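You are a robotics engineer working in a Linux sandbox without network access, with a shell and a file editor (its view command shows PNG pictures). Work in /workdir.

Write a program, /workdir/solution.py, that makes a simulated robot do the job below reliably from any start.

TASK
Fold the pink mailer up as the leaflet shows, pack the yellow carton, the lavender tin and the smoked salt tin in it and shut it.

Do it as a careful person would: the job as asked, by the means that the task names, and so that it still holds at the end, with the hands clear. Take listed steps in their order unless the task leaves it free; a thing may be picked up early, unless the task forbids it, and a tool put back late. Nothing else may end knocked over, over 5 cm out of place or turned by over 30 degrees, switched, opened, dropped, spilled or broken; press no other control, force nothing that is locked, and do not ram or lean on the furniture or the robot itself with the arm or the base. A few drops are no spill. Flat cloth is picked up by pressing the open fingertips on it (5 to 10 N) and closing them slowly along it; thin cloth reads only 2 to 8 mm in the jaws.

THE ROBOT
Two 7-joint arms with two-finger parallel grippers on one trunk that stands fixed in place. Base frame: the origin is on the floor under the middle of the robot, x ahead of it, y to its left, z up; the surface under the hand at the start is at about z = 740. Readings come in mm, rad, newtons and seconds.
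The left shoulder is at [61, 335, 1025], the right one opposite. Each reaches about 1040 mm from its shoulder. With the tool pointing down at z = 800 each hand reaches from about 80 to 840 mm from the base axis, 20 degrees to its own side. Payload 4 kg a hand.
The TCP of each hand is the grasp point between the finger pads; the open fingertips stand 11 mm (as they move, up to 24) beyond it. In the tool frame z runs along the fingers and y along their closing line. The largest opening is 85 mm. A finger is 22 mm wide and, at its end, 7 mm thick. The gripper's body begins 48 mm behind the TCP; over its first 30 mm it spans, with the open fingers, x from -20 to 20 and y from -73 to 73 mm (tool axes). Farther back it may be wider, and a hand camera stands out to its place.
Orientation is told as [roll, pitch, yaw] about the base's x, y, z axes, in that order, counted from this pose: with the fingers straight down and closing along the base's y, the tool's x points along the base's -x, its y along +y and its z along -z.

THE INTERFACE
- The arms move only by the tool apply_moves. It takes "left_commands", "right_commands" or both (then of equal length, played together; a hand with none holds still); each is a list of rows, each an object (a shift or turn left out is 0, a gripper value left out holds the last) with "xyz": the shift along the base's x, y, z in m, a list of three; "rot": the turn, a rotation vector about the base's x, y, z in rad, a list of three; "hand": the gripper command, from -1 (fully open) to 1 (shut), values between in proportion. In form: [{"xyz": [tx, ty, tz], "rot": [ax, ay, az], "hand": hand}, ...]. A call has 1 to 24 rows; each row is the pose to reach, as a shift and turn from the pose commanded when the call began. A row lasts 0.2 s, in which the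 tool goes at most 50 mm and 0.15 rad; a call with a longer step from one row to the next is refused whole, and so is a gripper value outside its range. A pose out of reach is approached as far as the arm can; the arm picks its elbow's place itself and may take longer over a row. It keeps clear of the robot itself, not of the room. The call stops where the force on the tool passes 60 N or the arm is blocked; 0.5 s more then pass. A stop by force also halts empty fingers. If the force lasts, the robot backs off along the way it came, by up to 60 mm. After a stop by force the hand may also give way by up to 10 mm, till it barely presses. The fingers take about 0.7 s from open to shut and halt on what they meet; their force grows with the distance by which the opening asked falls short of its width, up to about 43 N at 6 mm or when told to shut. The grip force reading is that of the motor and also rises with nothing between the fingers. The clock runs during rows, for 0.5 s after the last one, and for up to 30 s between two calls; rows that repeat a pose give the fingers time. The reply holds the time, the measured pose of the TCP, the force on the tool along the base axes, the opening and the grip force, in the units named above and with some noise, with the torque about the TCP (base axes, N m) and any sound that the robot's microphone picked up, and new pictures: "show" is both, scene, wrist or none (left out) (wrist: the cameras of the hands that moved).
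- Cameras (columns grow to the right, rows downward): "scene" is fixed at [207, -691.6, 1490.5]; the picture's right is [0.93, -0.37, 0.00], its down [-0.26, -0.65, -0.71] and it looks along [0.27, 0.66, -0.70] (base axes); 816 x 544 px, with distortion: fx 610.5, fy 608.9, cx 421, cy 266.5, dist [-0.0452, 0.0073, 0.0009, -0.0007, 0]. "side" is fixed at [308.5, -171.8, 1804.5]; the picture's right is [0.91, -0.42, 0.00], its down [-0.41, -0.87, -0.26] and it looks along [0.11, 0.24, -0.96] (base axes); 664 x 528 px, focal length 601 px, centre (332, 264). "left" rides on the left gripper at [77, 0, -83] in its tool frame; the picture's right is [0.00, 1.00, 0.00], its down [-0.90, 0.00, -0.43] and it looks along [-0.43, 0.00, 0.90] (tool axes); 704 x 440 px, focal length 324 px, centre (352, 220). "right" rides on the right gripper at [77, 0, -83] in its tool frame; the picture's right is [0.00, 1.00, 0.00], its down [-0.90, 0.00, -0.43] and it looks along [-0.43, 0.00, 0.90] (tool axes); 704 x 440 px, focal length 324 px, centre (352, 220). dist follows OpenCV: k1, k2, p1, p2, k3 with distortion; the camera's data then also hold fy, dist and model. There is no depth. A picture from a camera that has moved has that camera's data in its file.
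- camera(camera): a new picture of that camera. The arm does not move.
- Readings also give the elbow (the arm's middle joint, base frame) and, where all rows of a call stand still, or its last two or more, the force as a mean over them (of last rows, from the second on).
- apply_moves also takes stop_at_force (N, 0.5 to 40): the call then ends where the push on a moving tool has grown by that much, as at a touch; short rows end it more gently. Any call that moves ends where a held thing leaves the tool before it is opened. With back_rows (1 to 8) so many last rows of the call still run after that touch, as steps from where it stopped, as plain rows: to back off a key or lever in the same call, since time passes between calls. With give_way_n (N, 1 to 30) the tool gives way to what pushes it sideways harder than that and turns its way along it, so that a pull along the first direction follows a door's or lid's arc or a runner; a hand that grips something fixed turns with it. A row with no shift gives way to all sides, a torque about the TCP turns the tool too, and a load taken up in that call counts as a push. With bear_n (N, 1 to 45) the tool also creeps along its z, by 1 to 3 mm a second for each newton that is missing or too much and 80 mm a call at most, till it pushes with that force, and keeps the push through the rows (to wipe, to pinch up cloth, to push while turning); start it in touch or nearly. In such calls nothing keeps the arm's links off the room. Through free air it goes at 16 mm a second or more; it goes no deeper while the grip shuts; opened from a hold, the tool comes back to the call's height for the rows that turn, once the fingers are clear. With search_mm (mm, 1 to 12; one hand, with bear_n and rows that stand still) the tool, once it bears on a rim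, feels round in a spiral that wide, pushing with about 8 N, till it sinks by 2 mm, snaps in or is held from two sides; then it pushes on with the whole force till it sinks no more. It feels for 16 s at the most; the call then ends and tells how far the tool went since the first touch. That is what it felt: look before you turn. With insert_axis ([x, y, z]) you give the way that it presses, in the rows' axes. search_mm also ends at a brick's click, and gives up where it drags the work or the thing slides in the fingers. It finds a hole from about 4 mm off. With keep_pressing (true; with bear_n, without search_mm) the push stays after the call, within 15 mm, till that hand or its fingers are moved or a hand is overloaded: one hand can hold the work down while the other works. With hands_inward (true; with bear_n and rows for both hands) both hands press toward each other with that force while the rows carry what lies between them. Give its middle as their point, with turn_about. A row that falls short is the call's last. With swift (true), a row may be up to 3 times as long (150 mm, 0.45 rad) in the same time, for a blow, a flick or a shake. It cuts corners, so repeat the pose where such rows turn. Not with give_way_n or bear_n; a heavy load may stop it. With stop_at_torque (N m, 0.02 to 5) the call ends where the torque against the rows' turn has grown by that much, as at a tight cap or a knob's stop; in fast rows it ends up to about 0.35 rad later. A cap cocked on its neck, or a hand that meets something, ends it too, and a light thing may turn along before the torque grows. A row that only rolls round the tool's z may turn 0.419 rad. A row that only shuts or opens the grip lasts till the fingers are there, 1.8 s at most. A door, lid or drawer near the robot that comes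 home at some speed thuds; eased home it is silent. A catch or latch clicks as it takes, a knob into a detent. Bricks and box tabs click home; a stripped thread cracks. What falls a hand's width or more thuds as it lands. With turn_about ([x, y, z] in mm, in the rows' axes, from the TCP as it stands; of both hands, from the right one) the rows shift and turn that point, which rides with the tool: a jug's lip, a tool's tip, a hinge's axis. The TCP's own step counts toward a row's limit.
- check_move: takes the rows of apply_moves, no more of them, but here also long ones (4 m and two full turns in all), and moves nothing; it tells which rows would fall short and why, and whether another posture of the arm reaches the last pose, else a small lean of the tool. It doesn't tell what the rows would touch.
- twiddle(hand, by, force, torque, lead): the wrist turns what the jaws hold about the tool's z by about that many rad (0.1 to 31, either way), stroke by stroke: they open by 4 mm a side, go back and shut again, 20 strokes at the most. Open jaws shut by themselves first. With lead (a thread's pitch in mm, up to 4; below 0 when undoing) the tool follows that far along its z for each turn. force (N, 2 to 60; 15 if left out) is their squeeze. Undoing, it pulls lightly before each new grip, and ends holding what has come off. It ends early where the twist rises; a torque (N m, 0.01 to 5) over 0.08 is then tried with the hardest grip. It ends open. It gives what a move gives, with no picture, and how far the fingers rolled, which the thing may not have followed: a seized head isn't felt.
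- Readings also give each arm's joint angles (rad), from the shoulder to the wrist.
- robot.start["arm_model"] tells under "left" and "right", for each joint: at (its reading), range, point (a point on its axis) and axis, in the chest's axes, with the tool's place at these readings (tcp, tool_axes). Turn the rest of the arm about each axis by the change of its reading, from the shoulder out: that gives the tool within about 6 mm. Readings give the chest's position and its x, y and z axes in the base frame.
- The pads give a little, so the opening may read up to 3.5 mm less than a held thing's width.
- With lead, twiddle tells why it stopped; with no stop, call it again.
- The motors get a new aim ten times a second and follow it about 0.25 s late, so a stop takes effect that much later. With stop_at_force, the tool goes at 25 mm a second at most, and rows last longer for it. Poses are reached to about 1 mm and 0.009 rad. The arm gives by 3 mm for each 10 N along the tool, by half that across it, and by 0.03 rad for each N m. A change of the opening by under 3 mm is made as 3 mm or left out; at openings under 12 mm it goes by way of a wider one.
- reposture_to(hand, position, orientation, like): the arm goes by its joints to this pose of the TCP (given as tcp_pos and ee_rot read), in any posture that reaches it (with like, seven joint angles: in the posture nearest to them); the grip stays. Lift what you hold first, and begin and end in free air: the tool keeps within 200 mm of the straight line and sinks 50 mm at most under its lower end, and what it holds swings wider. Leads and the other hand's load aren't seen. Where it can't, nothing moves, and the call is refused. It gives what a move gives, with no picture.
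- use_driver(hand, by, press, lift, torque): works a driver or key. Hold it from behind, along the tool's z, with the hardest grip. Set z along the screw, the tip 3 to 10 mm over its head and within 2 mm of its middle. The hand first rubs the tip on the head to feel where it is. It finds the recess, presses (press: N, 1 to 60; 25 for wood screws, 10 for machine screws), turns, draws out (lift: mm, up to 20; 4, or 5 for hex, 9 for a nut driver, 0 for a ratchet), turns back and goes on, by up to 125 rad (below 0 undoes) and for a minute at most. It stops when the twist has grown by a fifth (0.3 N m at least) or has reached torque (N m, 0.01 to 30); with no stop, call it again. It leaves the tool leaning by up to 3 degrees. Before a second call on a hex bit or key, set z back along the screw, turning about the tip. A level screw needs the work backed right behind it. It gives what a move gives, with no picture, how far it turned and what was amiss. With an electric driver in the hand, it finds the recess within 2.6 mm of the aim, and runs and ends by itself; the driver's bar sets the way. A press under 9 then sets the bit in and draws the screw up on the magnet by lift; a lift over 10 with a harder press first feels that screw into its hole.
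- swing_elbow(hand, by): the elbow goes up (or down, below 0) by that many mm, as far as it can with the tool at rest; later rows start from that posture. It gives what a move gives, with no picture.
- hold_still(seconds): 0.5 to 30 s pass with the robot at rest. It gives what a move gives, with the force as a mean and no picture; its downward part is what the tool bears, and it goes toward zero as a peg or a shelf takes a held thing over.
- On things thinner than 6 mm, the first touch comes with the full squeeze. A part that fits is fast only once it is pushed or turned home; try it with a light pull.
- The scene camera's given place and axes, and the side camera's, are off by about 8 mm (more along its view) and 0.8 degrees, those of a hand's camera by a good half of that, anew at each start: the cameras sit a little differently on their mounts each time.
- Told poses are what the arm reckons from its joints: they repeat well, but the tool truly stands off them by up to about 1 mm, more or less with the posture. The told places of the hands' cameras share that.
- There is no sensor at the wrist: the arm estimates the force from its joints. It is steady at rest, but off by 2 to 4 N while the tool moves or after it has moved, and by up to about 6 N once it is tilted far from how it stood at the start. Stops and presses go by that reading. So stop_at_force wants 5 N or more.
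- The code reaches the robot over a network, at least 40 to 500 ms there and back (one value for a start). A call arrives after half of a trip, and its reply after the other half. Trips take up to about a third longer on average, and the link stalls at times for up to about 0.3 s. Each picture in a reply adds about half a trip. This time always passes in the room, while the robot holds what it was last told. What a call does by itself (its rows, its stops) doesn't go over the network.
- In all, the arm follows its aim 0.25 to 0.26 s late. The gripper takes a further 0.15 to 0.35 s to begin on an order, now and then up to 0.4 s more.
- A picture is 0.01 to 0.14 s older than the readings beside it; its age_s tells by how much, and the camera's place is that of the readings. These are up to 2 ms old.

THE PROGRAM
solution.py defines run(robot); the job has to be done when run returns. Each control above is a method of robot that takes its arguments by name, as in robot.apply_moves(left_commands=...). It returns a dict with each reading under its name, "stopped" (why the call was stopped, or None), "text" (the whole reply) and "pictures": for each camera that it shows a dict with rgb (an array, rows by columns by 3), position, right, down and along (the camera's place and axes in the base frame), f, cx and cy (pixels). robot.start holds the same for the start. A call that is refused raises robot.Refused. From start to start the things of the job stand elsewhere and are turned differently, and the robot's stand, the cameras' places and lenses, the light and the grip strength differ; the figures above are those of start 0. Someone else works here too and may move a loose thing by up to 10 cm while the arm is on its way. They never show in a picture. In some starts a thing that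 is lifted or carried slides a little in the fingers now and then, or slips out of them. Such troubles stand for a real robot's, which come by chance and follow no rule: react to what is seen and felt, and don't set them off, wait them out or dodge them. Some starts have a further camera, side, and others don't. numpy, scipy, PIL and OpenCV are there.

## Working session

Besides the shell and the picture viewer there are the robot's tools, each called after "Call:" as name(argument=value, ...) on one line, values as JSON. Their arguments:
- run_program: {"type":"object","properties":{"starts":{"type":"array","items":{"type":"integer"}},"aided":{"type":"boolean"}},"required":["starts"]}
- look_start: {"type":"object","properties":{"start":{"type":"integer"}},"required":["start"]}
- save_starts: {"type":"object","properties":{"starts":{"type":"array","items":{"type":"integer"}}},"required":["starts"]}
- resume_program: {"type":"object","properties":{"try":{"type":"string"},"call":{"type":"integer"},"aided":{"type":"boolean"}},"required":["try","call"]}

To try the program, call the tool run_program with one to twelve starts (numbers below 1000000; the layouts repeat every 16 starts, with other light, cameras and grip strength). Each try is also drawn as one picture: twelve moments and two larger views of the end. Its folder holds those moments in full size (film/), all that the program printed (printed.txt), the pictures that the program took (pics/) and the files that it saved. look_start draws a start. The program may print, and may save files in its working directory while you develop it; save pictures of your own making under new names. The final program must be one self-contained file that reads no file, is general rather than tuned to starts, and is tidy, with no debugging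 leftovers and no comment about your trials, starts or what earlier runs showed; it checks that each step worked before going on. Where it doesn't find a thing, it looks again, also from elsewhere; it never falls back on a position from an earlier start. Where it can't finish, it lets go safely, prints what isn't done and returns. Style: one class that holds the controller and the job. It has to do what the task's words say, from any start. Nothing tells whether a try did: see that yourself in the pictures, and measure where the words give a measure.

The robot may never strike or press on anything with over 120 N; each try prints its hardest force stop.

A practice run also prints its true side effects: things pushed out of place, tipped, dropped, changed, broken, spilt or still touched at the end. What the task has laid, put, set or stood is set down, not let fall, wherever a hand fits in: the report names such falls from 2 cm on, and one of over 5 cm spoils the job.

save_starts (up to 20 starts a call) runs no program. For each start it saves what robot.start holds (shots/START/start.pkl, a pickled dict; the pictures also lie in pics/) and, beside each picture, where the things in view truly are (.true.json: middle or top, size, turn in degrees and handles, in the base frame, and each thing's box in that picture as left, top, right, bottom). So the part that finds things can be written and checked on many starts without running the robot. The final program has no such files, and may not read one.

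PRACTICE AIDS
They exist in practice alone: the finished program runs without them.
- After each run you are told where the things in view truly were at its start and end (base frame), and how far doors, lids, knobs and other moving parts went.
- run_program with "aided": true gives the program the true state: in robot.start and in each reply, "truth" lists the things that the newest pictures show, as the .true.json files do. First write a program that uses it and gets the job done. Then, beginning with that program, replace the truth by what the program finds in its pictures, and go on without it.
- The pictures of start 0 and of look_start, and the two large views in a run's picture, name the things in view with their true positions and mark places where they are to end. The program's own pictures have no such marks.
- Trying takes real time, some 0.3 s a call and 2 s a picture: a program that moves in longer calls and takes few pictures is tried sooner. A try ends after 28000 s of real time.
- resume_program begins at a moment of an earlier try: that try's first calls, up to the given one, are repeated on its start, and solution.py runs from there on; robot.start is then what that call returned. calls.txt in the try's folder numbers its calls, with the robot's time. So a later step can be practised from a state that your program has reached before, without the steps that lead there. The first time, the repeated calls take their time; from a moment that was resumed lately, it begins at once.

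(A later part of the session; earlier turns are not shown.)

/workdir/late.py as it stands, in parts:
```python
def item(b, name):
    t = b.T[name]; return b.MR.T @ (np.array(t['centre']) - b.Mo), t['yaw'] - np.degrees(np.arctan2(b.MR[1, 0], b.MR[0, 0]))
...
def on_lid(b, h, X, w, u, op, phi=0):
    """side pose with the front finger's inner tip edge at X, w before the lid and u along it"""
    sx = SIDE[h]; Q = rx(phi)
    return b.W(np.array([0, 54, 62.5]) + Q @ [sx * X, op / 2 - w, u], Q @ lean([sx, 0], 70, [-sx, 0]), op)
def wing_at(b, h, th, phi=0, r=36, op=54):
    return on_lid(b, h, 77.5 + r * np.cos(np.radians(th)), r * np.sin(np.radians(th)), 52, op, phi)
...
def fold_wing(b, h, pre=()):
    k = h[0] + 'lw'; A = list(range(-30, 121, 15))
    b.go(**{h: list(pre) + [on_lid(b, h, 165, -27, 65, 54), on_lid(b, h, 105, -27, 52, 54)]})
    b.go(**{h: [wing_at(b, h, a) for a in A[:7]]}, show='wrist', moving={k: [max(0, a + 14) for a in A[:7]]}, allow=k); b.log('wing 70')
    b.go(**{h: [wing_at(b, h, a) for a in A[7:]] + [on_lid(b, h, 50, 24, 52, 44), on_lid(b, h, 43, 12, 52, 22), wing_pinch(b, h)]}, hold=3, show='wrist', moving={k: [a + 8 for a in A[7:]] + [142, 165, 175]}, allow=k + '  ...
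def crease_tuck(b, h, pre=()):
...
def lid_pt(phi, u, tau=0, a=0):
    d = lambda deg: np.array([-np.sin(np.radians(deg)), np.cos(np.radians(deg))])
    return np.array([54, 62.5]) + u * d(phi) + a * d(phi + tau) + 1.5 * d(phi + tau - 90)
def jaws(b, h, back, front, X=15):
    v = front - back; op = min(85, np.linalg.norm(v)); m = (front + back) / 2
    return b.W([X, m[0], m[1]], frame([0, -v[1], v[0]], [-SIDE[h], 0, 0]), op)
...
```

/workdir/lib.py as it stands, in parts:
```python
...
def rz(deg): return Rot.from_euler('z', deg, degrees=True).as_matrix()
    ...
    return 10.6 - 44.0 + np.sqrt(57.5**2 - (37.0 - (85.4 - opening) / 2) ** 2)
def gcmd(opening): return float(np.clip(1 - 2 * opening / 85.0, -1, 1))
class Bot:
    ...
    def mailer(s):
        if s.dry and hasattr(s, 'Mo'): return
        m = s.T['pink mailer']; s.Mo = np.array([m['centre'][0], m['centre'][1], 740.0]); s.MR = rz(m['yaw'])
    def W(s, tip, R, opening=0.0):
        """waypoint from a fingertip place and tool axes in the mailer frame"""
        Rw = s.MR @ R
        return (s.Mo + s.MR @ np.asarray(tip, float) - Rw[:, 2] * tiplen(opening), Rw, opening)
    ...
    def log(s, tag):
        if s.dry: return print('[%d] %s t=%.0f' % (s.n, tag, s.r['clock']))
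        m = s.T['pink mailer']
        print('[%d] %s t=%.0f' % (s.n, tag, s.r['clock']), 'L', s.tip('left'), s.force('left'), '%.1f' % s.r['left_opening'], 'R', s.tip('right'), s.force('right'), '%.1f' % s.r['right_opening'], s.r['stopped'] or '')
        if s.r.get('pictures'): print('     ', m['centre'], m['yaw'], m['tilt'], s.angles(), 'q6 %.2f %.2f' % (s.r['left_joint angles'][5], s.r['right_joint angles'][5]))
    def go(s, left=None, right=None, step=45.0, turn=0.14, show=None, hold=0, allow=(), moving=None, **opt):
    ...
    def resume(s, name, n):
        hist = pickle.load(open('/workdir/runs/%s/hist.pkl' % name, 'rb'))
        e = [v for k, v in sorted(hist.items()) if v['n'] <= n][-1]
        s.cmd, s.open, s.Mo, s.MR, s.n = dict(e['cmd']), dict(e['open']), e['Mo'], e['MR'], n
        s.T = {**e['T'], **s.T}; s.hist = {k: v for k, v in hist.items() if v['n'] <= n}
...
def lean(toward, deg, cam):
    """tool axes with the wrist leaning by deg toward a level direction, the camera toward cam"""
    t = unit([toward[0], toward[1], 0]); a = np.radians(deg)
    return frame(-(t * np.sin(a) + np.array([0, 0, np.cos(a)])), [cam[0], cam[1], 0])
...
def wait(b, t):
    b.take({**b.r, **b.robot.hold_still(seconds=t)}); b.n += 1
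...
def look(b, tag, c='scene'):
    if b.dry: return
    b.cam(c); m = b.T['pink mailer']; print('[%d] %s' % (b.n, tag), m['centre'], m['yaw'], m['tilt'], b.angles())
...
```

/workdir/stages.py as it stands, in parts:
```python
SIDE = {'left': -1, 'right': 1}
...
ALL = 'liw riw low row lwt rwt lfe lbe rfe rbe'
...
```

View /workdir/v/a.png

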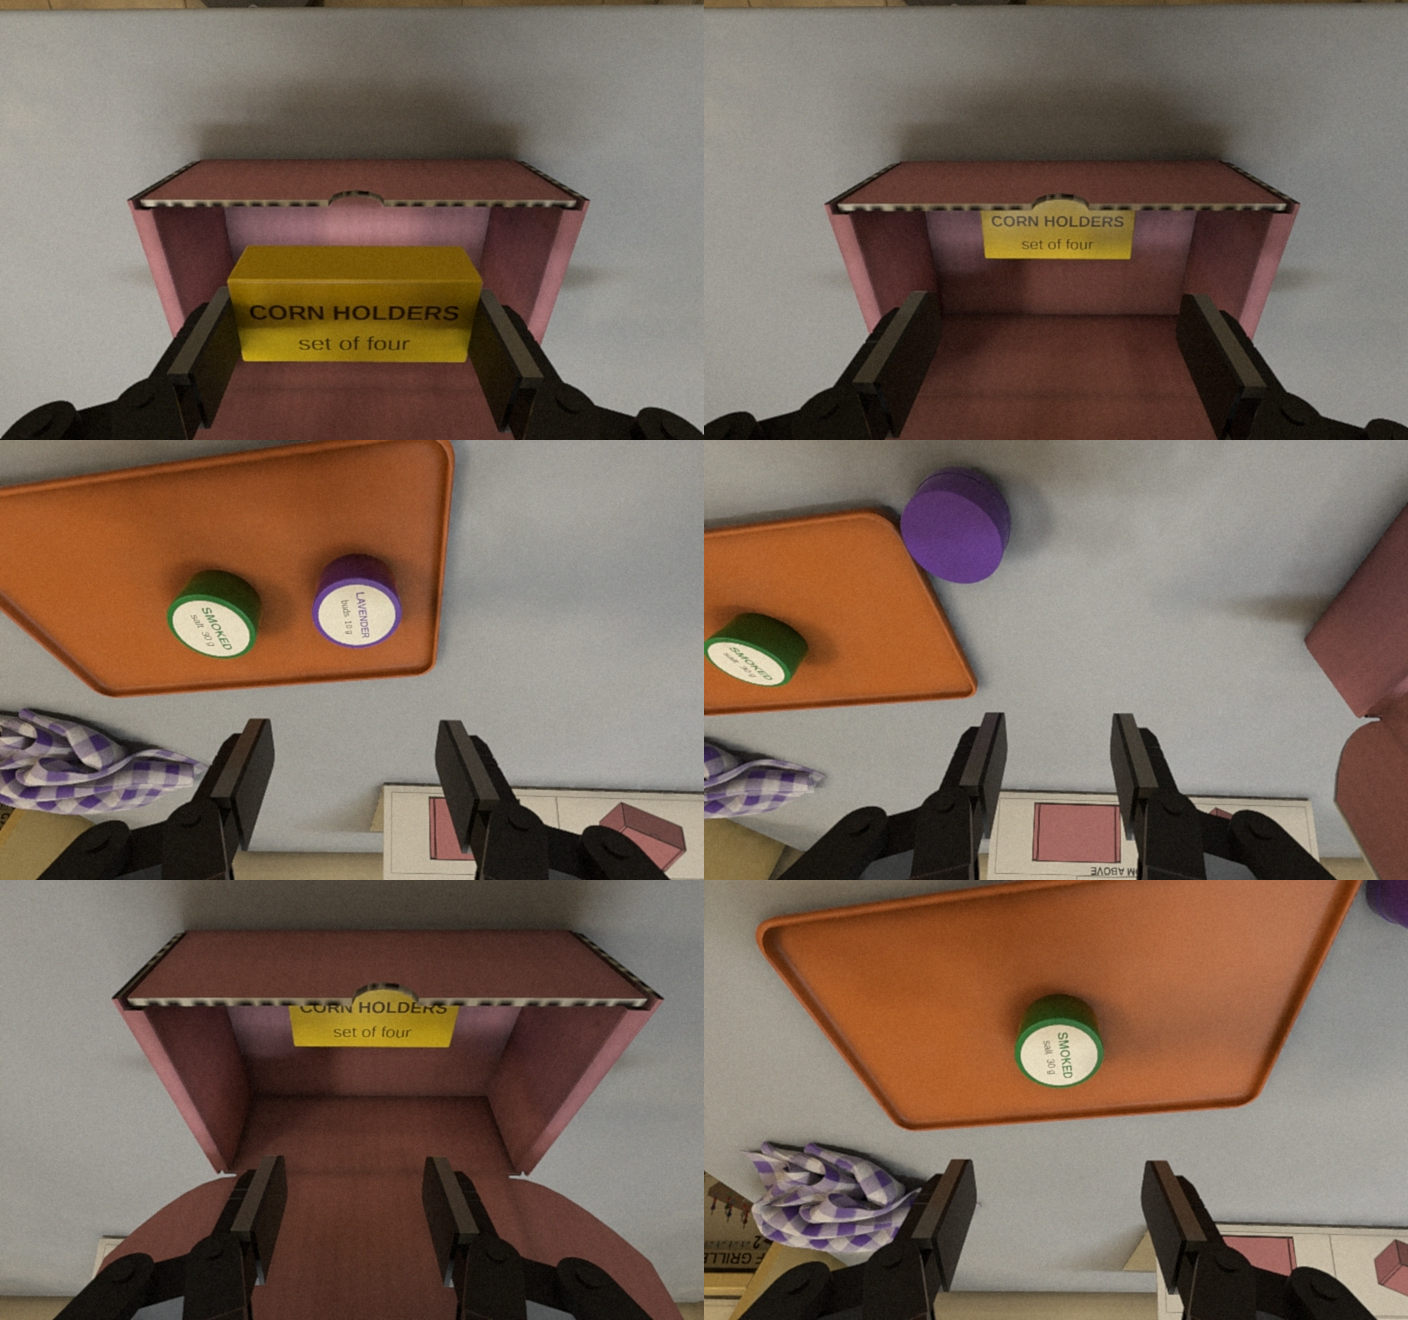

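```bash
cd /workdir
cat >> late.py <<'E'
def out_pose(h, deg): return lean([SIDE[h], 0], deg, [SIDE[h], 0])
def free_wing(b, h):
    k = h[0] + 'lw'
    b.go(**{h: [on_lid(b, h, 43, 12, 52, 22), on_lid(b, h, 50, 24, 52, 44)] + [wing_at(b, h, a) for a in (120, 105, 90, 75)] + [on_lid(b, h, 130, 25, 65, 54), on_lid(b, h, 175, 25, 90, 54)]}, step=25, show='wrist', moving={k: [165, 142, 128, 113, 98, 96, 96, 96]}, allow='lid ' + k); b.log('wing free')
def wings(b):
    RG = lean([0, -1], 6, [0, -1])
    b.go(right=[b.W([84.5, -25, 95], RG, 30)] * 3 + [b.W([84.5, -25, 28], RG, 30)], left=b.W([-230, -20, 150], lean([-1, 0], 35, [0.3, -1]), 54))
    b.go(right=b.W([84.5, -25, 28], RG, 0), hold=3, allow=ALL); b.log('wall grip')
    fold_wing(b, 'left'); free_wing(b, 'left')
    b.go(right=[b.W([84.5, -25, 28], RG, 30)] * 3 + [b.W([84.5, -25, 90], RG, 30)], allow=ALL)
    b.go(right=[b.W([200, -40, 150], lean([1, 0], 35, [-0.3, -1]), 36), on_lid(b, 'right', 165, 18, 85, 36), on_lid(b, 'right', 64, 18, 58, 36)],
         left=[b.W([-190, 60, 240], lean([-1, 0], 20, [0.3, 1]), 0), b.W([-150, 85, 250], out_pose('left', 10), 0), b.W([-40, 85, 250], out_pose('left', 10), 0)])
    b.go(right=on_lid(b, 'right', 64, 0, 58, 0), hold=3, allow='lid rlw'); b.log('lid grip')
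    at = lambda th, r=36: b.W([0, 54 - r * np.sin(np.radians(th)), 166.5 + r * np.cos(np.radians(th))], out_pose('left', 10))
    A = list(range(-22, 119, 20))
    b.go(left=[b.W([0, 85, 240], out_pose('left', 10)), at(-45, 44)] + [at(a) for a in A], step=25, hold=2, show='both', moving=dict(tf=[0, 0] + [max(0, a + 8) for a in A]), allow='tf'); b.log('tuck')
    R = out_pose('left', 22)
    b.go(left=[at(a) for a in (100, 80, 60, 40)] + [b.W([-20, 20, 225], out_pose('left', 10)), b.W([-125, 0, 205], R, 56), b.W([-105, 0, 100], R, 56), b.W([-93, 0, 70], R, 56)], step=35, show='wrist', moving=dict(tf=[105, 85, 66, 65, 65, 65, 65, 65]), allow='tf'); b.log('tuck free')
    b.go(left=b.W([-93, 0, 53], R, 56), step=10, hold=1, allow=ALL); b.log('hold')
    b.go(right=[on_lid(b, 'right', 64, 18, 58, 36)] * 3 + [on_lid(b, 'right', 150, 18, 75, 54)], allow='lid rlw')
    fold_wing(b, 'right'); free_wing(b, 'right')
def shut_lid(b):
    h = 'right'; X = 35
    wide = lambda p, op=85: jaws(b, h, p, p - [op, 0], X)
    b.go(right=[b.W([150, 20, 225], lean([1, 0], 25, [-1, 0]), 85), wide(np.array([68, 225]))], show='both'); b.log('ready')
    F = (0, 10, 20, 30, 40, 50)
    b.go(right=[wide(lid_pt(0, 82) + [12, 0])] + [wide(lid_pt(f, 82 - f * 0.28)) for f in F], step=25, hold=1, show='wrist', moving=dict(lid=(0,) + F), allow='lid'); b.log('lid 50')
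    B = lid_pt(50, 68); A = lid_pt(50, 104, 115, 26)
    b.go(right=[jaws(b, h, B, A + [-d, 0], X) for d in (40, 32, 24, 16, 8, 0)], hold=3, show='wrist', moving=dict(tf=[70, 76, 82, 88, 100, 115]), allow='lid tf'); b.log('tuck 115')
    F = (55, 60, 64, 68)
    b.go(right=[jaws(b, h, lid_pt(f, 68), lid_pt(f, 104, 115, 26), X) for f in F], hold=1, show='both', moving=dict(lid=F), allow='lid tf'); b.log('lid 68')
    F = (68, 68, 69, 75, 81, 87, 91, 95)
    b.go(right=[wide(lid_pt(f, 68), op) for f, op in zip(F, (50, 66, 70, 70, 70, 70, 70, 70))], hold=2, show='both', moving=dict(lid=F, tf=[103, 103, 103, 100, 96, 92, 89, 87]), allow='lid tf'); b.log('lid down')
    wait(b, 3); b.log('held')
    b.go(right=[wide(lid_pt(90, 68) + [0, z], 70) for z in (5, 25, 90)], show='wrist', allow='lid'); b.log('off')
    R = out_pose('left', 22); b.go(left=[b.W([-93, 0, 70], R, 56), b.W([-150, 0, 130], R, 56)], show='both', allow=ALL); b.log('clear')
    wait(b, 20); look(b, 'later', 'right')
def dry(robot):
    b = Bot(robot); b.Mo = np.array([425, 232, 740.]); b.MR = rz(-90); RG = lean([0, -1], 6, [0, -1])
    b.state.update(fw=90, bw=90, **{s + k: 90 for s in 'lr' for k in ('fe', 'be', 'ow', 'wt', 'iw')})
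    robot.margin = -99; b.go(left=b.W([-160, -40, 150], RG, 30), right=b.W([160, -40, 150], RG, 30)); robot.margin = 4
    wings(b); shut_lid(b)
E
sed -i "s/on_lid(b, h, 43, 12, 52, 22), wing_pinch(b, h)\]}, hold=3, show='wrist'/on_lid(b, h, 43, 12, 52, 22), on_lid(b, h, 42, 8, 52, 13)]}, hold=2, show='wrist'/" late.py
cat > e.py <<'E'
def run(robot):
    b = Bot(robot); b.resume('040_start15', 92)
    try:
        wings(b); shut_lid(b)
    except SystemExit as e: print(e)
E
cat lib.py stages.py late.py e.py > solution.py && time python3 dry.py 15
```

```text
    !! call 3 (4 rows): r link~rwt rows 0-3 4
[3] wall grip t=7
    !! call 5 (7 rows): r link~rwt rows 0-6 4
[5] wing 70 t=13
    !! call 6 (9 rows): r link~rwt rows 0-8 4; l link~lid rows 6-8 4
[6] wing flat t=15
    !! call 7 (11 rows): r link~rwt rows 0-10 4
[7] wing free t=19
    !! call 11 (4 rows): r link~rlw rows 0-3 -1
[11] lid grip t=30
    !! call 12 (14 rows): r link~rlw rows 0-13 -1
[12] tuck t=33
    !! call 13 (15 rows): r link~rlw rows 0-14 -1
[13] tuck free t=37
[14] hold t=39
[17] wing 70 t=44
    !! call 18 (9 rows): r link~lid rows 6-8 4
[18] wing flat t=47
[19] wing free t=50
[20] ready t=53
    !! call 21 (11 rows): r finger~tf rows 4-4 1
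[21] lid 50 t=56
[22] tuck 115 t=59
[23] lid 68 t=61
[24] lid down t=64
[25] held t=67
[26] off t=69
[27] clear t=70
real	0m10.809s
user	0m10.382s
sys	0m0.549s
```

Call:
resume_program(try="040_start15", call=92, aided=true)

```text
start 15: the program ran to its end; ended at 360 s after 29 calls; force stops 0; side effects: none; picture: runs/042_start15/film.png
truly, at the start (base frame, mm): pink mailer middle [440.0, 183.0, 741.0], turned -78.0 degrees; yellow carton middle [488.0, -304.0, 755.0], turned 7.0 degrees; pink mailer inside top [444.0, 184.0, 743.0], turned -78.0 degrees; lavender tin middle [468.0, -146.0, 756.0], turned 7.0 degrees; smoked salt tin middle [478.0, -225.0, 756.0], turned 7.0 degrees; pink mailer right back ear middle [544.0, 94.0, 741.0], turned to 0.0 degrees (shut 90.0, open 0.0); pink mailer back wall middle [523.0, 201.0, 741.0], turned to -0.0 degrees (shut 90.0, open 0.0); pink mailer right outer wall middle [465.0, 67.0, 741.0], turned to -0.0 degrees (shut 90.0, open 0.0); pink mailer right lid wing middle [625.0, 121.0, 741.0], turned to 0.0 degrees (shut 90.0, open 0.0); orange prep tray middle [478.0, -227.0, 745.0], turned 7.0 degrees; pink mailer lid middle [604.0, 218.0, 741.0], turned to -0.0 degrees (shut 90.0, open 0.0); pink mailer right wall top middle [472.0, 34.0, 741.0], turned to 0.0 degrees (shut 90.0, open 0.0); pink mailer right inner wall middle [479.0, 1.0, 741.0], turned to 0.0 degrees (shut 90.0, open 0.0); pink mailer right front ear middle [381.0, 60.0, 741.0], turned to -0.0 degrees (shut 90.0, open 0.0); pink mailer left back ear middle [499.0, 307.0, 741.0], turned to 0.0 degrees (shut 90.0, open 0.0); pink mailer front wall middle [358.0, 166.0, 741.0], turned to 0.0 degrees (shut 90.0, open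 0.0)
truly, at the end (base frame, mm): pink mailer middle [424.0, 232.0, 741.0], turned -92.0 degrees; yellow carton middle [488.0, -304.0, 755.0], turned 7.0 degrees; pink mailer inside top [428.0, 232.0, 743.0], turned -92.0 degrees; lavender tin middle [468.0, -146.0, 756.0], turned 7.0 degrees; smoked salt tin middle [478.0, -225.0, 756.0], turned 7.0 degrees; pink mailer tuck flap middle [368.0, 234.0, 858.0], turned to 54.6 degrees (shut 90.0, open 0.0); pink mailer lid middle [435.0, 232.0, 834.0], turned to 51.7 degrees (shut 90.0, open 0.0); pink mailer left lid wing middle [424.0, 310.0, 817.0], turned to 88.9 degrees (shut 90.0, open 0.0); pink mailer left wall top middle [427.0, 317.0, 802.0], turned to 92.7 degrees (shut 90.0, open 0.0); pink mailer right lid wing middle [419.0, 155.0, 817.0], turned to 88.1 degrees (shut 90.0, open 0.0); pink mailer right wall top middle [421.0, 147.0, 803.0], turned to 86.9 degrees (shut 90.0, open 0.0); pink mailer left outer wall middle [427.0, 321.0, 772.0], turned to 89.6 degrees (shut 90.0, open 0.0); pink mailer left inner wall middle [426.0, 314.0, 772.0], turned to 86.6 degrees (shut 90.0, open 0.0); pink mailer front wall middle [370.0, 234.0, 772.0], turned to 90.7 degrees (shut 90.0, open 0.0); pink mailer right front ear middle [391.0, 148.0, 770.0], turned to 89.5 degrees (shut 90.0, open 0.0); pink mailer right inner wall middle [421.0, 151.0, 773.0], turned to 92.4 degrees (shut 90.0, open 0.0)
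truly, parts that move: pink mailer right back ear turns from 90 (shut) to 0 (open) degrees: 0 at the start, 0 to 89.9 on the way, 89.5 at the end; pink mailer back wall turns from 90 (shut) to 0 (open) degrees: -0 at the start, -0 to 91 on the way, 91 at the end; pink mailer right outer wall turns from 90 (shut) to 0 (open) degrees: -0 at the start, -0 to 90.4 on the way, 89.6 at the end; pink mailer right lid wing turns from 90 (shut) to 0 (open) degrees: 0 at the start, 0 to 160.5 on the way, 88.1 at the end; pink mailer lid turns from 90 (shut) to 0 (open) degrees: -0 at the start, -1.8 to 86 on the way, 51.7 at the end; pink mailer right wall top turns from 90 (shut) to 0 (open) degrees: 0 at the start, 0 to 88.1 on the way, 86.9 at the end; pink mailer right inner wall turns from 90 (shut) to 0 (open) degrees: 0 at the start, 0 to 92.6 on the way, 92.4 at the end; pink mailer right front ear turns from 90 (shut) to 0 (open) degrees: -0 at the start, -0 to 89.9 on the way, 89.5 at the end
 riw=92 rlw=50 row=90 rwt=87 q6 0.65 0.06
[109] wing flat t=310 L [-94.1   0.3  61.4] [-2.  -0.5 19.9] 57.2 R [ 43.6  51.8 115.4] [ 2.9 -2.3 -1.9] 13.7 
      [426.0, 232.0, 745.0] -90.0 2 lfe=90 liw=87 llw=89 low=90 lwt=93 lid=-2 rbe=90 riw=92 rlw=160 row=90 rwt=87 tf=64 q6 0.65 0.03
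[110] wing free t=314 L [-93.1   0.3  61.5] [-0.3 -0.4 20. ] 57.2 R [176.1  55.3 153.3] [-0.  -1.3 -1.4] 54.4 
      [426.0, 232.0, 742.0] -91.0 1 bw=89 fw=90 lfe=90 liw=87 llw=89 low=90 lwt=93 lid=-1 rbe=90 rlw=87 rwt=87 tf=64 q6 0.65 0.22
[111] ready t=318 L [-93.1   0.3  61.5] [-0.1 -0.1 19.9] 57.2 R [ 36.5  25.4 224.4] [-0.7 -1.3 -1.3] 84.8 
      [426.0, 232.0, 742.0] -91.0 1 bw=89 fw=90 liw=87 llw=89 low=90 lwt=93 lid=-1 rfe=90 riw=92 rlw=87 rwt=87 tf=64 q6 0.65 1.63
[112] lid 50 t=322 L [-92.7   0.4  61.4] [ 0.5  0.1 19.5] 57.2 R [ 36.5 -39.8 107.8] [-0.6  2.   2. ] 85.1 
      [426.0, 232.0, 741.0] -91.0 0 fw=90 liw=87 llw=89 low=90 lwt=93 lid=46 rbe=90 rfe=90 riw=92 rlw=88 rwt=87 tf=64 q6 0.65 1.21
[113] tuck 115 t=324 L [-93.4  -0.3  61. ] [-0.6 -1.  19.2] 57.2 R [ 35.8 -15.5 107.1] [-1.6  1.8  1.3] 38.9 
      [424.0, 232.0, 741.0] -92.0 0 fw=90 liw=87 llw=89 low=90 lwt=93 lid=44 rbe=90 rfe=90 riw=92 rlw=88 rwt=87 tf=119 q6 0.65 1.20
[114] lid 68 t=326 L [-93.3  -0.3  61. ] [-0.7 -0.9 19. ] 57.2 R [ 35.7 -23.9  83. ] [-0.8  0.   1.5] 30.8 
      [424.0, 232.0, 741.0] -92.0 0 fw=90 liw=87 llw=89 low=90 lwt=93 lid=65 rfe=90 riw=92 rlw=88 rwt=87 tf=134 q6 0.65 0.92
[115] lid down t=330 L [-93.4  -0.3  60.9] [-0.8 -0.7 18.6] 57.2 R [ 35.9 -46.1  65. ] [2.6 1.6 9.6] 71.3 
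      [424.0, 232.0, 741.0] -92.0 0 fw=91 liw=87 llw=89 low=90 lwt=93 lid=86 rfe=90 riw=92 rlw=89 rwt=87 tf=54 q6 0.65 1.10
[116] held t=334 L [-93.4  -0.3  60.9] [-0.9 -0.8 18.5] 57.2 R [ 35.9 -46.3  64.8] [2.5 1.3 9.3] 71.3 
[117] off t=335 L [-93.4  -0.2  60.9] [-0.8 -0.7 18.6] 57.2 R [ 36.5 -49.3 154.2] [-0.6  1.1 -1.8] 70.0 
      [424.0, 232.0, 741.0] -92.0 0 bw=91 fw=91 liw=87 llw=89 low=90 lwt=93 lid=52 rfe=90 rlw=88 rwt=87 tf=54 q6 0.65 1.31
   >> stopped in row 3 (left hand): the held thing left the tool; the commanded pose is now the measured one
[119] clear t=339 L [-150.2    0.3  129.7] [ 1.   1.8 -0.4] 56.0 R [ 34.6 -49.1 155.1] [-0.1 -0.4 -0.8] 70.0 
      [424.0, 232.0, 741.0] -92.0 0 fw=91 liw=87 llw=89 low=90 lwt=93 lid=52 rfe=90 riw=92 rlw=88 rwt=87 tf=55 q6 0.93 1.32
[121] later [424.0, 232.0, 741.0] -92.0 0 fw=91 liw=87 llw=89 low=90 lwt=93 lid=52 rfe=90 riw=92 rlw=88 rwt=87 tf=55
```

```bash
cd /workdir; cat runs/042_start15/printed.txt | head -30 | cut -c1-200
```

```text
[94] wall grip t=266 L [-229.8  -20.3  150. ] [-0.8  1.3 -0.6] 54.7 R [ 84.8 -25.9  27.9] [ 0.7 -0.5 -0.1] 9.5 
[96] wing 70 t=272 L [-95.7  49.9 114.5] [-2.6  5.3 -3.5] 54.7 R [ 85.6 -25.4  28.4] [ 1.  -1.9 -0.4] 9.5 
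      [425.0, 232.0, 744.0] -89.0 1 fw=90 lbe=90 llw=51 low=90 lwt=93 rbe=90 rfe=90 riw=92 rlw=0 row=90 rwt=88 q6 1.17 1.02
[97] wing flat t=275 L [-41.4  52.4 115. ] [-1.5  3.2 -2.6] 13.1 R [ 84.8 -25.5  28.1] [ 0.7  0.3 -1.2] 9.5 
      [426.0, 232.0, 742.0] -90.0 0 fw=90 lbe=90 llw=165 lwt=93 lid=-2 rbe=90 rfe=90 riw=92 row=90 rwt=88 tf=1 q6 1.03 1.03
[98] wing free t=279 L [-174.3   55.9  153.5] [-1.2  3.  -1.6] 54.0 R [ 84.8 -25.1  28.3] [-1.9 -0.9 -1.3] 9.5 
      [426.0, 232.0, 742.0] -90.0 0 bw=90 fw=90 llw=89 lwt=93 lid=-2 rbe=90 rfe=90 riw=92 rlw=0 row=90 rwt=88 q6 1.43 1.03
[102] lid grip t=291 L [-39.9  84.6 250.2] [ 1. -1. -1.] 0.0 R [ 65.4  53.7 121. ] [ 1.  -0.9 -1.9] 2.9 
[103] tuck t=294 L [  0.6  21.6 151.3] [ 0.6 -0.8  3.3] 0.0 R [ 65.5  54.2 120.9] [-0.5 -1.9 -2.2] 3.2 
      [423.0, 232.0, 744.0] -90.0 3 bw=90 fw=90 liw=87 llw=89 lwt=93 lid=3 rfe=90 riw=92 rlw=1 row=90 rwt=87 tf=122 q6 0.85 0.05
[104] tuck free t=298 L [-91.9  -0.5  69.9] [ 0.3 -0.1 -0.5] 56.0 R [ 65.   54.1 121.1] [ 1.3 -1.9 -1.7] 2.9 
      [426.0, 233.0, 742.0] -90.0 0 lbe=90 liw=87 llw=89 low=90 lwt=93 lid=0 rbe=90 riw=92 rlw=0 row=90 rwt=87 tf=64 q6 0.68 0.05
[105] hold t=300 L [-92.1   0.   61.6] [-0.3 -1.3 21.7] 57.2 R [ 65.   53.9 121.3] [ 0.4 -1.8 -2. ] 2.9 
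[108] wing 70 t=307 L [-94.3  -0.   61.5] [-2.6 -1.  20.4] 57.2 R [ 97.9  49.  115.5] [ 2.6  0.5 -0.6] 54.0 
      [426.0, 232.0, 745.0] -91.0 2 fw=90 lfe=90 liw=87 llw=89 low=90 lwt=93 lid=7 rbe=90 riw=92 rlw=50 row=90 rwt=87 q6 0.65 0.06
[109] wing flat t=310 L [-94.1   0.3  61.4] [-2.  -0.5 19.9] 57.2 R [ 43.6  51.8 115.4] [ 2.9 -2.3 -1.9] 13.7 
      [426.0, 232.0, 745.0] -90.0 2 lfe=90 liw=87 llw=89 low=90 lwt=93 lid=-2 rbe=90 riw=92 rlw=160 row=90 rwt=87 tf=64 q6 0.65 0.03
[110] wing free t=314 L [-93.1   0.3  61.5] [-0.3 -0.4 20. ] 57.2 R [176.1  55.3 153.3] [-0.  -1.3 -1.4] 54.4 
      [426.0, 232.0, 742.0] -91.0 1 bw=89 fw=90 lfe=90 liw=87 llw=89 low=90 lwt=93 lid=-1 rbe=90 rlw=87 rwt=87 tf=64 q6 0.65 0.22
[111] ready t=318 L [-93.1   0.3  61.5] [-0.1 -0.1 19.9] 57.2 R [ 36.5  25.4 224.4] [-0.7 -1.3 -1.3] 84.8 
      [426.0, 232.0, 742.0] -91.0 1 bw=89 fw=90 liw=87 llw=89 low=90 lwt=93 lid=-1 rfe=90 riw=92 rlw=87 rwt=87 tf=64 q6 0.65 1.63
[112] lid 50 t=322 L [-92.7   0.4  61.4] [ 0.5  0.1 19.5] 57.2 R [ 36.5 -39.8 107.8] [-0.6  2.   2. ] 85.1 
      [426.0, 232.0, 741.0] -91.0 0 fw=90 liw=87 llw=89 low=90 lwt=93 lid=46 rbe=90 rfe=90 riw=92 rlw=88 rwt=87 tf=64 q6 0.65 1.21
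[113] tuck 115 t=324 L [-93.4  -0.3  61. ] [-0.6 -1.  19.2] 57.2 R [ 35.8 -15.5 107.1] [-1.6  1.8  1.3] 38.9 
      [424.0, 232.0, 741.0] -92.0 0 fw=90 liw=87 llw=89 low=90 lwt=93 lid=44 rbe=90 rfe=90 riw=92 rlw=88 rwt=87 tf=119 q6 0.65 1.20
[114] lid 68 t=326 L [-93.3  -0.3  61. ] [-0.7 -0.9 19. ] 57.2 R [ 35.7 -23.9  83. ] [-0.8  0.   1.5] 30.8 
      [424.0, 232.0, 741.0] -92.0 0 fw=90 liw=87 llw=89 low=90 lwt=93 lid=65 rfe=90 riw=92 rlw=88 rwt=87 tf=134 q6 0.65 0.92
[115] lid down t=330 L [-93.4  -0.3  60.9] [-0.8 -0.7 18.6] 57.2 R [ 35.9 -46.1  65. ] [2.6 1.6 9.6] 71.3 
      [424.0, 232.0, 741.0] -92.0 0 fw=91 liw=87 llw=89 low=90 lwt=93 lid=86 rfe=90 riw=92 rlw=89 rwt=87 tf=54 q6 0.65 1.10
[116] held t=334 L [-93.4  -0.3  60.9] [-0.9 -0.8 18.5] 57.2 R [ 35.9 -46.3  64.8] [2.5 1.3 9.3] 71.3 
```

```bash
cd /workdir && ls runs/042_start15/pics | grep png | tail -22 | tr '\n' ' '; ls runs/042_start15/film
```

```text
138_left.png 144_left.png 144_scene.png 145_left.png 149_right.png 150_right.png 152_right.png 153_right.png 153_scene.png 154_right.png 155_right.png 156_right.png 156_scene.png 157_right.png 157_scene.png 159_right.png 160_left.png 160_scene.png 161_left.png 161_right.png 161_scene.png 164_right.png 00_260s.png
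01_261s.png
02_275s.png
03_291s.png
04_294s.png
05_310s.png
06_327s.png
07_330s.png
08_337s.png
09_339s.png
10_360s.png
11_360s.png
```

```bash
cd /workdir && python3 -c "
import cv2,numpy as np
d='runs/042_start15/'
c=lambda f:cv2.resize(cv2.imread(d+f)[200:440,340:560],None,fx=2.2,fy=2.2,interpolation=cv2.INTER_CUBIC)
top=np.hstack([c('pics/156_scene.png'),c('film/06_327s.png'),c('pics/157_scene.png')])
bot=np.hstack([cv2.imread(d+'pics/%s_right.png'%k) for k in (155,156)])
bot2=np.hstack([cv2.imread(d+'pics/%s_right.png'%k) for k in (157,161)])
W=max(top.shape[1],bot.shape[1]); p=lambda a:np.pad(a,((0,0),(0,W-a.shape[1]),(0,0)))
cv2.imwrite('v/a.png',np.vstack([p(top),p(bot),p(bot2)]))
"
```

```text
Traceback (most recent call last):
  File "<string>", line 5, in <module>
    top=np.hstack([c('pics/156_scene.png'),c('film/06_327s.png'),c('pics/157_scene.png')])
ValueError: all the input array dimensions except for the concatenation axis must match exactly, but along dimension 0, the array at index 0 has size 528 and the array at index 1 has size 440
```

View /workdir/v/a.png

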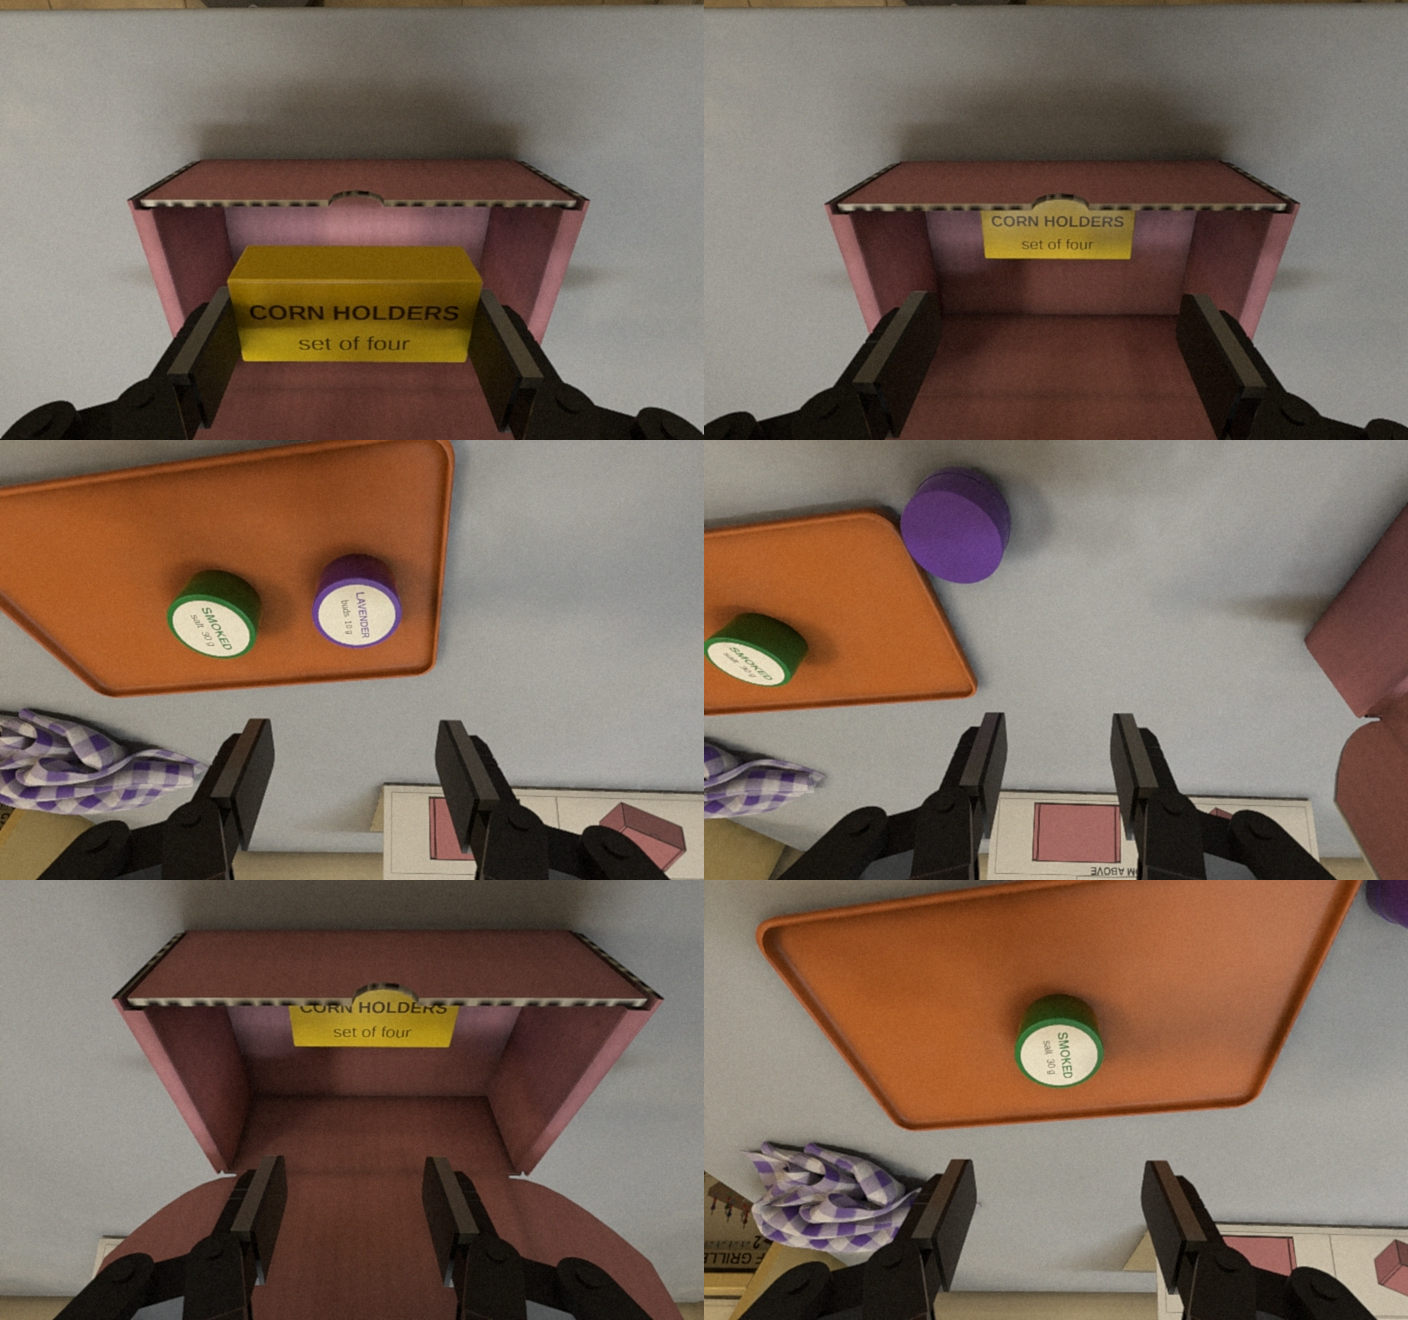

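```bash
cd /workdir && cat > mont.py <<'E'
"""python3 mont.py RUN cols item...   item = name[:x0,y0,x1,y1]; tiles scaled to one size"""
import sys,cv2,numpy as np,glob
run,cols=sys.argv[1],int(sys.argv[2]); d=glob.glob('runs/%s*'%run)[0]; W=1400//cols; ims=[]
for it in sys.argv[3:]:
    n,_,c=it.partition(':'); f=(glob.glob('%s/pics/%s.png'%(d,n)) or glob.glob('%s/film/%s*.png'%(d,n)) or glob.glob('%s/%s.png'%(d,n)))[0]; a=cv2.imread(f)
    if c: x0,y0,x1,y1=map(int,c.split(',')); a=a[y0:y1,x0:x1]
    a=cv2.resize(a,(W,int(a.shape[0]*W/a.shape[1])),interpolation=cv2.INTER_CUBIC); cv2.putText(a,n,(4,16),0,.55,(0,255,255),2); ims.append(a)
rows=[]
for i in range(0,len(ims),cols):
    r=ims[i:i+cols]; H=max(a.shape[0] for a in r); r=np.hstack([np.pad(a,((0,H-a.shape[0]),(0,0),(0,0))) for a in r]); rows.append(np.pad(r,((0,0),(0,W*cols-r.shape[1]),(0,0))))
cv2.imwrite('v/a.png',np.vstack(rows))
E
python3 mont.py 042 3 156_scene:340,220,560,420 157_scene:340,220,560,420 161_scene:340,220,560,420 154_right 155_right 156_right 157_right 160_left 161_left
```

```text
(no output)
```

View /workdir/v/a.png

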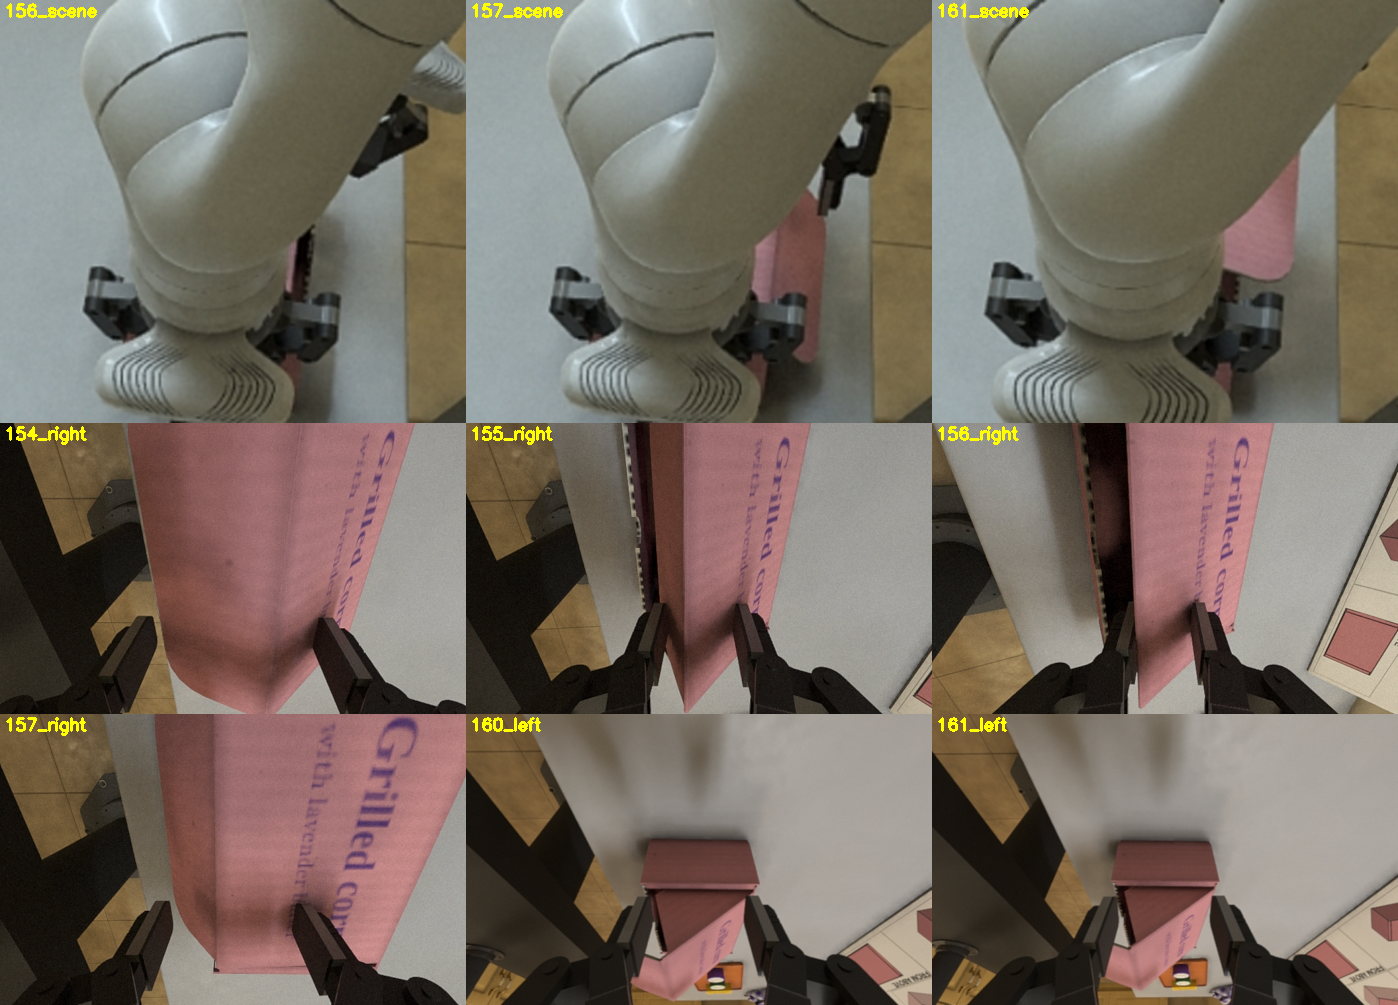

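```bash
cd /workdir
sed -i "s/def gcmd(opening): return float(np.clip(1 - 2 \* opening \/ 85.0, -1, 1))/def gcmd(opening): return float(np.clip(1 - 2 * round(float(opening), 1) \/ 85.0, -1, 1))/" lib.py && grep -n gcmd lib.py | head -2
cat >> late.py <<'E'
def shut_lid(b):
    h = 'right'; X = 35
    wide = lambda p, op=85: jaws(b, h, p, p - [op, 0], X)
    F = (0, 10, 20, 30, 40, 52)
    b.go(right=[wide(lid_pt(0, 82) + [12, 0])] + [wide(lid_pt(f, 82 - f * 0.27)) for f in F], step=25, hold=1, moving=dict(lid=(0,) + F), allow='lid'); b.log('lid 50')
    B = lid_pt(52, 68); A = lid_pt(52, 104, 114, 24)
    b.go(right=[jaws(b, h, B, A + [-d, 0], X) for d in (40, 32, 24, 16, 8, 0)], hold=3, show='wrist', moving=dict(tf=[70, 76, 82, 88, 100, 115]), allow='lid tf'); b.log('tuck 115')
    F = (58, 64, 70, 76)
    b.go(right=[jaws(b, h, lid_pt(f, 68), lid_pt(f, 104, 114, 24), X) for f in F], hold=1, show='wrist', moving=dict(lid=F), allow='lid tf'); b.log('lid 76')
    b.go(right=wide(lid_pt(80, 68), 58), turn=0.09, hold=2, show='wrist', moving=dict(lid=[78], tf=[98]), allow='lid tf'); b.log('tuck free')
    F = (85, 90, 94, 98)
    b.go(right=[wide(lid_pt(f, 68), 58) for f in F], hold=2, show='wrist', moving=dict(lid=F, tf=[96, 92, 89, 87]), allow='lid tf'); b.log('lid down')
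    b.go(right=[wide(lid_pt(90, 68) + [0, z], 58) for z in (5, 25, 90)], show='wrist', allow='lid'); b.log('off')
    wait(b, 8); look(b, 'later', 'right')
    R = out_pose('left', 22); b.go(left=[b.W([-93, 0, 70], R, 56), b.W([-150, 0, 130], R, 56)], show='both', allow=ALL); b.log('clear')
    wait(b, 10); look(b, 'later', 'right')
E
cat > e.py <<'E'
def run(robot):
    b = Bot(robot); b.resume('042_start15', 111)
    try:
        b.mailer(); shut_lid(b)
    except SystemExit as e: print(e)
E
cat lib.py stages.py late.py e.py > solution.py
```

```text
15:def gcmd(opening): return float(np.clip(1 - 2 * round(float(opening), 1) / 85.0, -1, 1))
78:                args[h + '_commands'] = [dict(xyz=((p - p0) / 1000).tolist(), rot=Rot.from_matrix(R @ Rc.T).as_rotvec().tolist(), hand=gcmd(o)) for p, R, o in rows[h][a:a + 24]]
```

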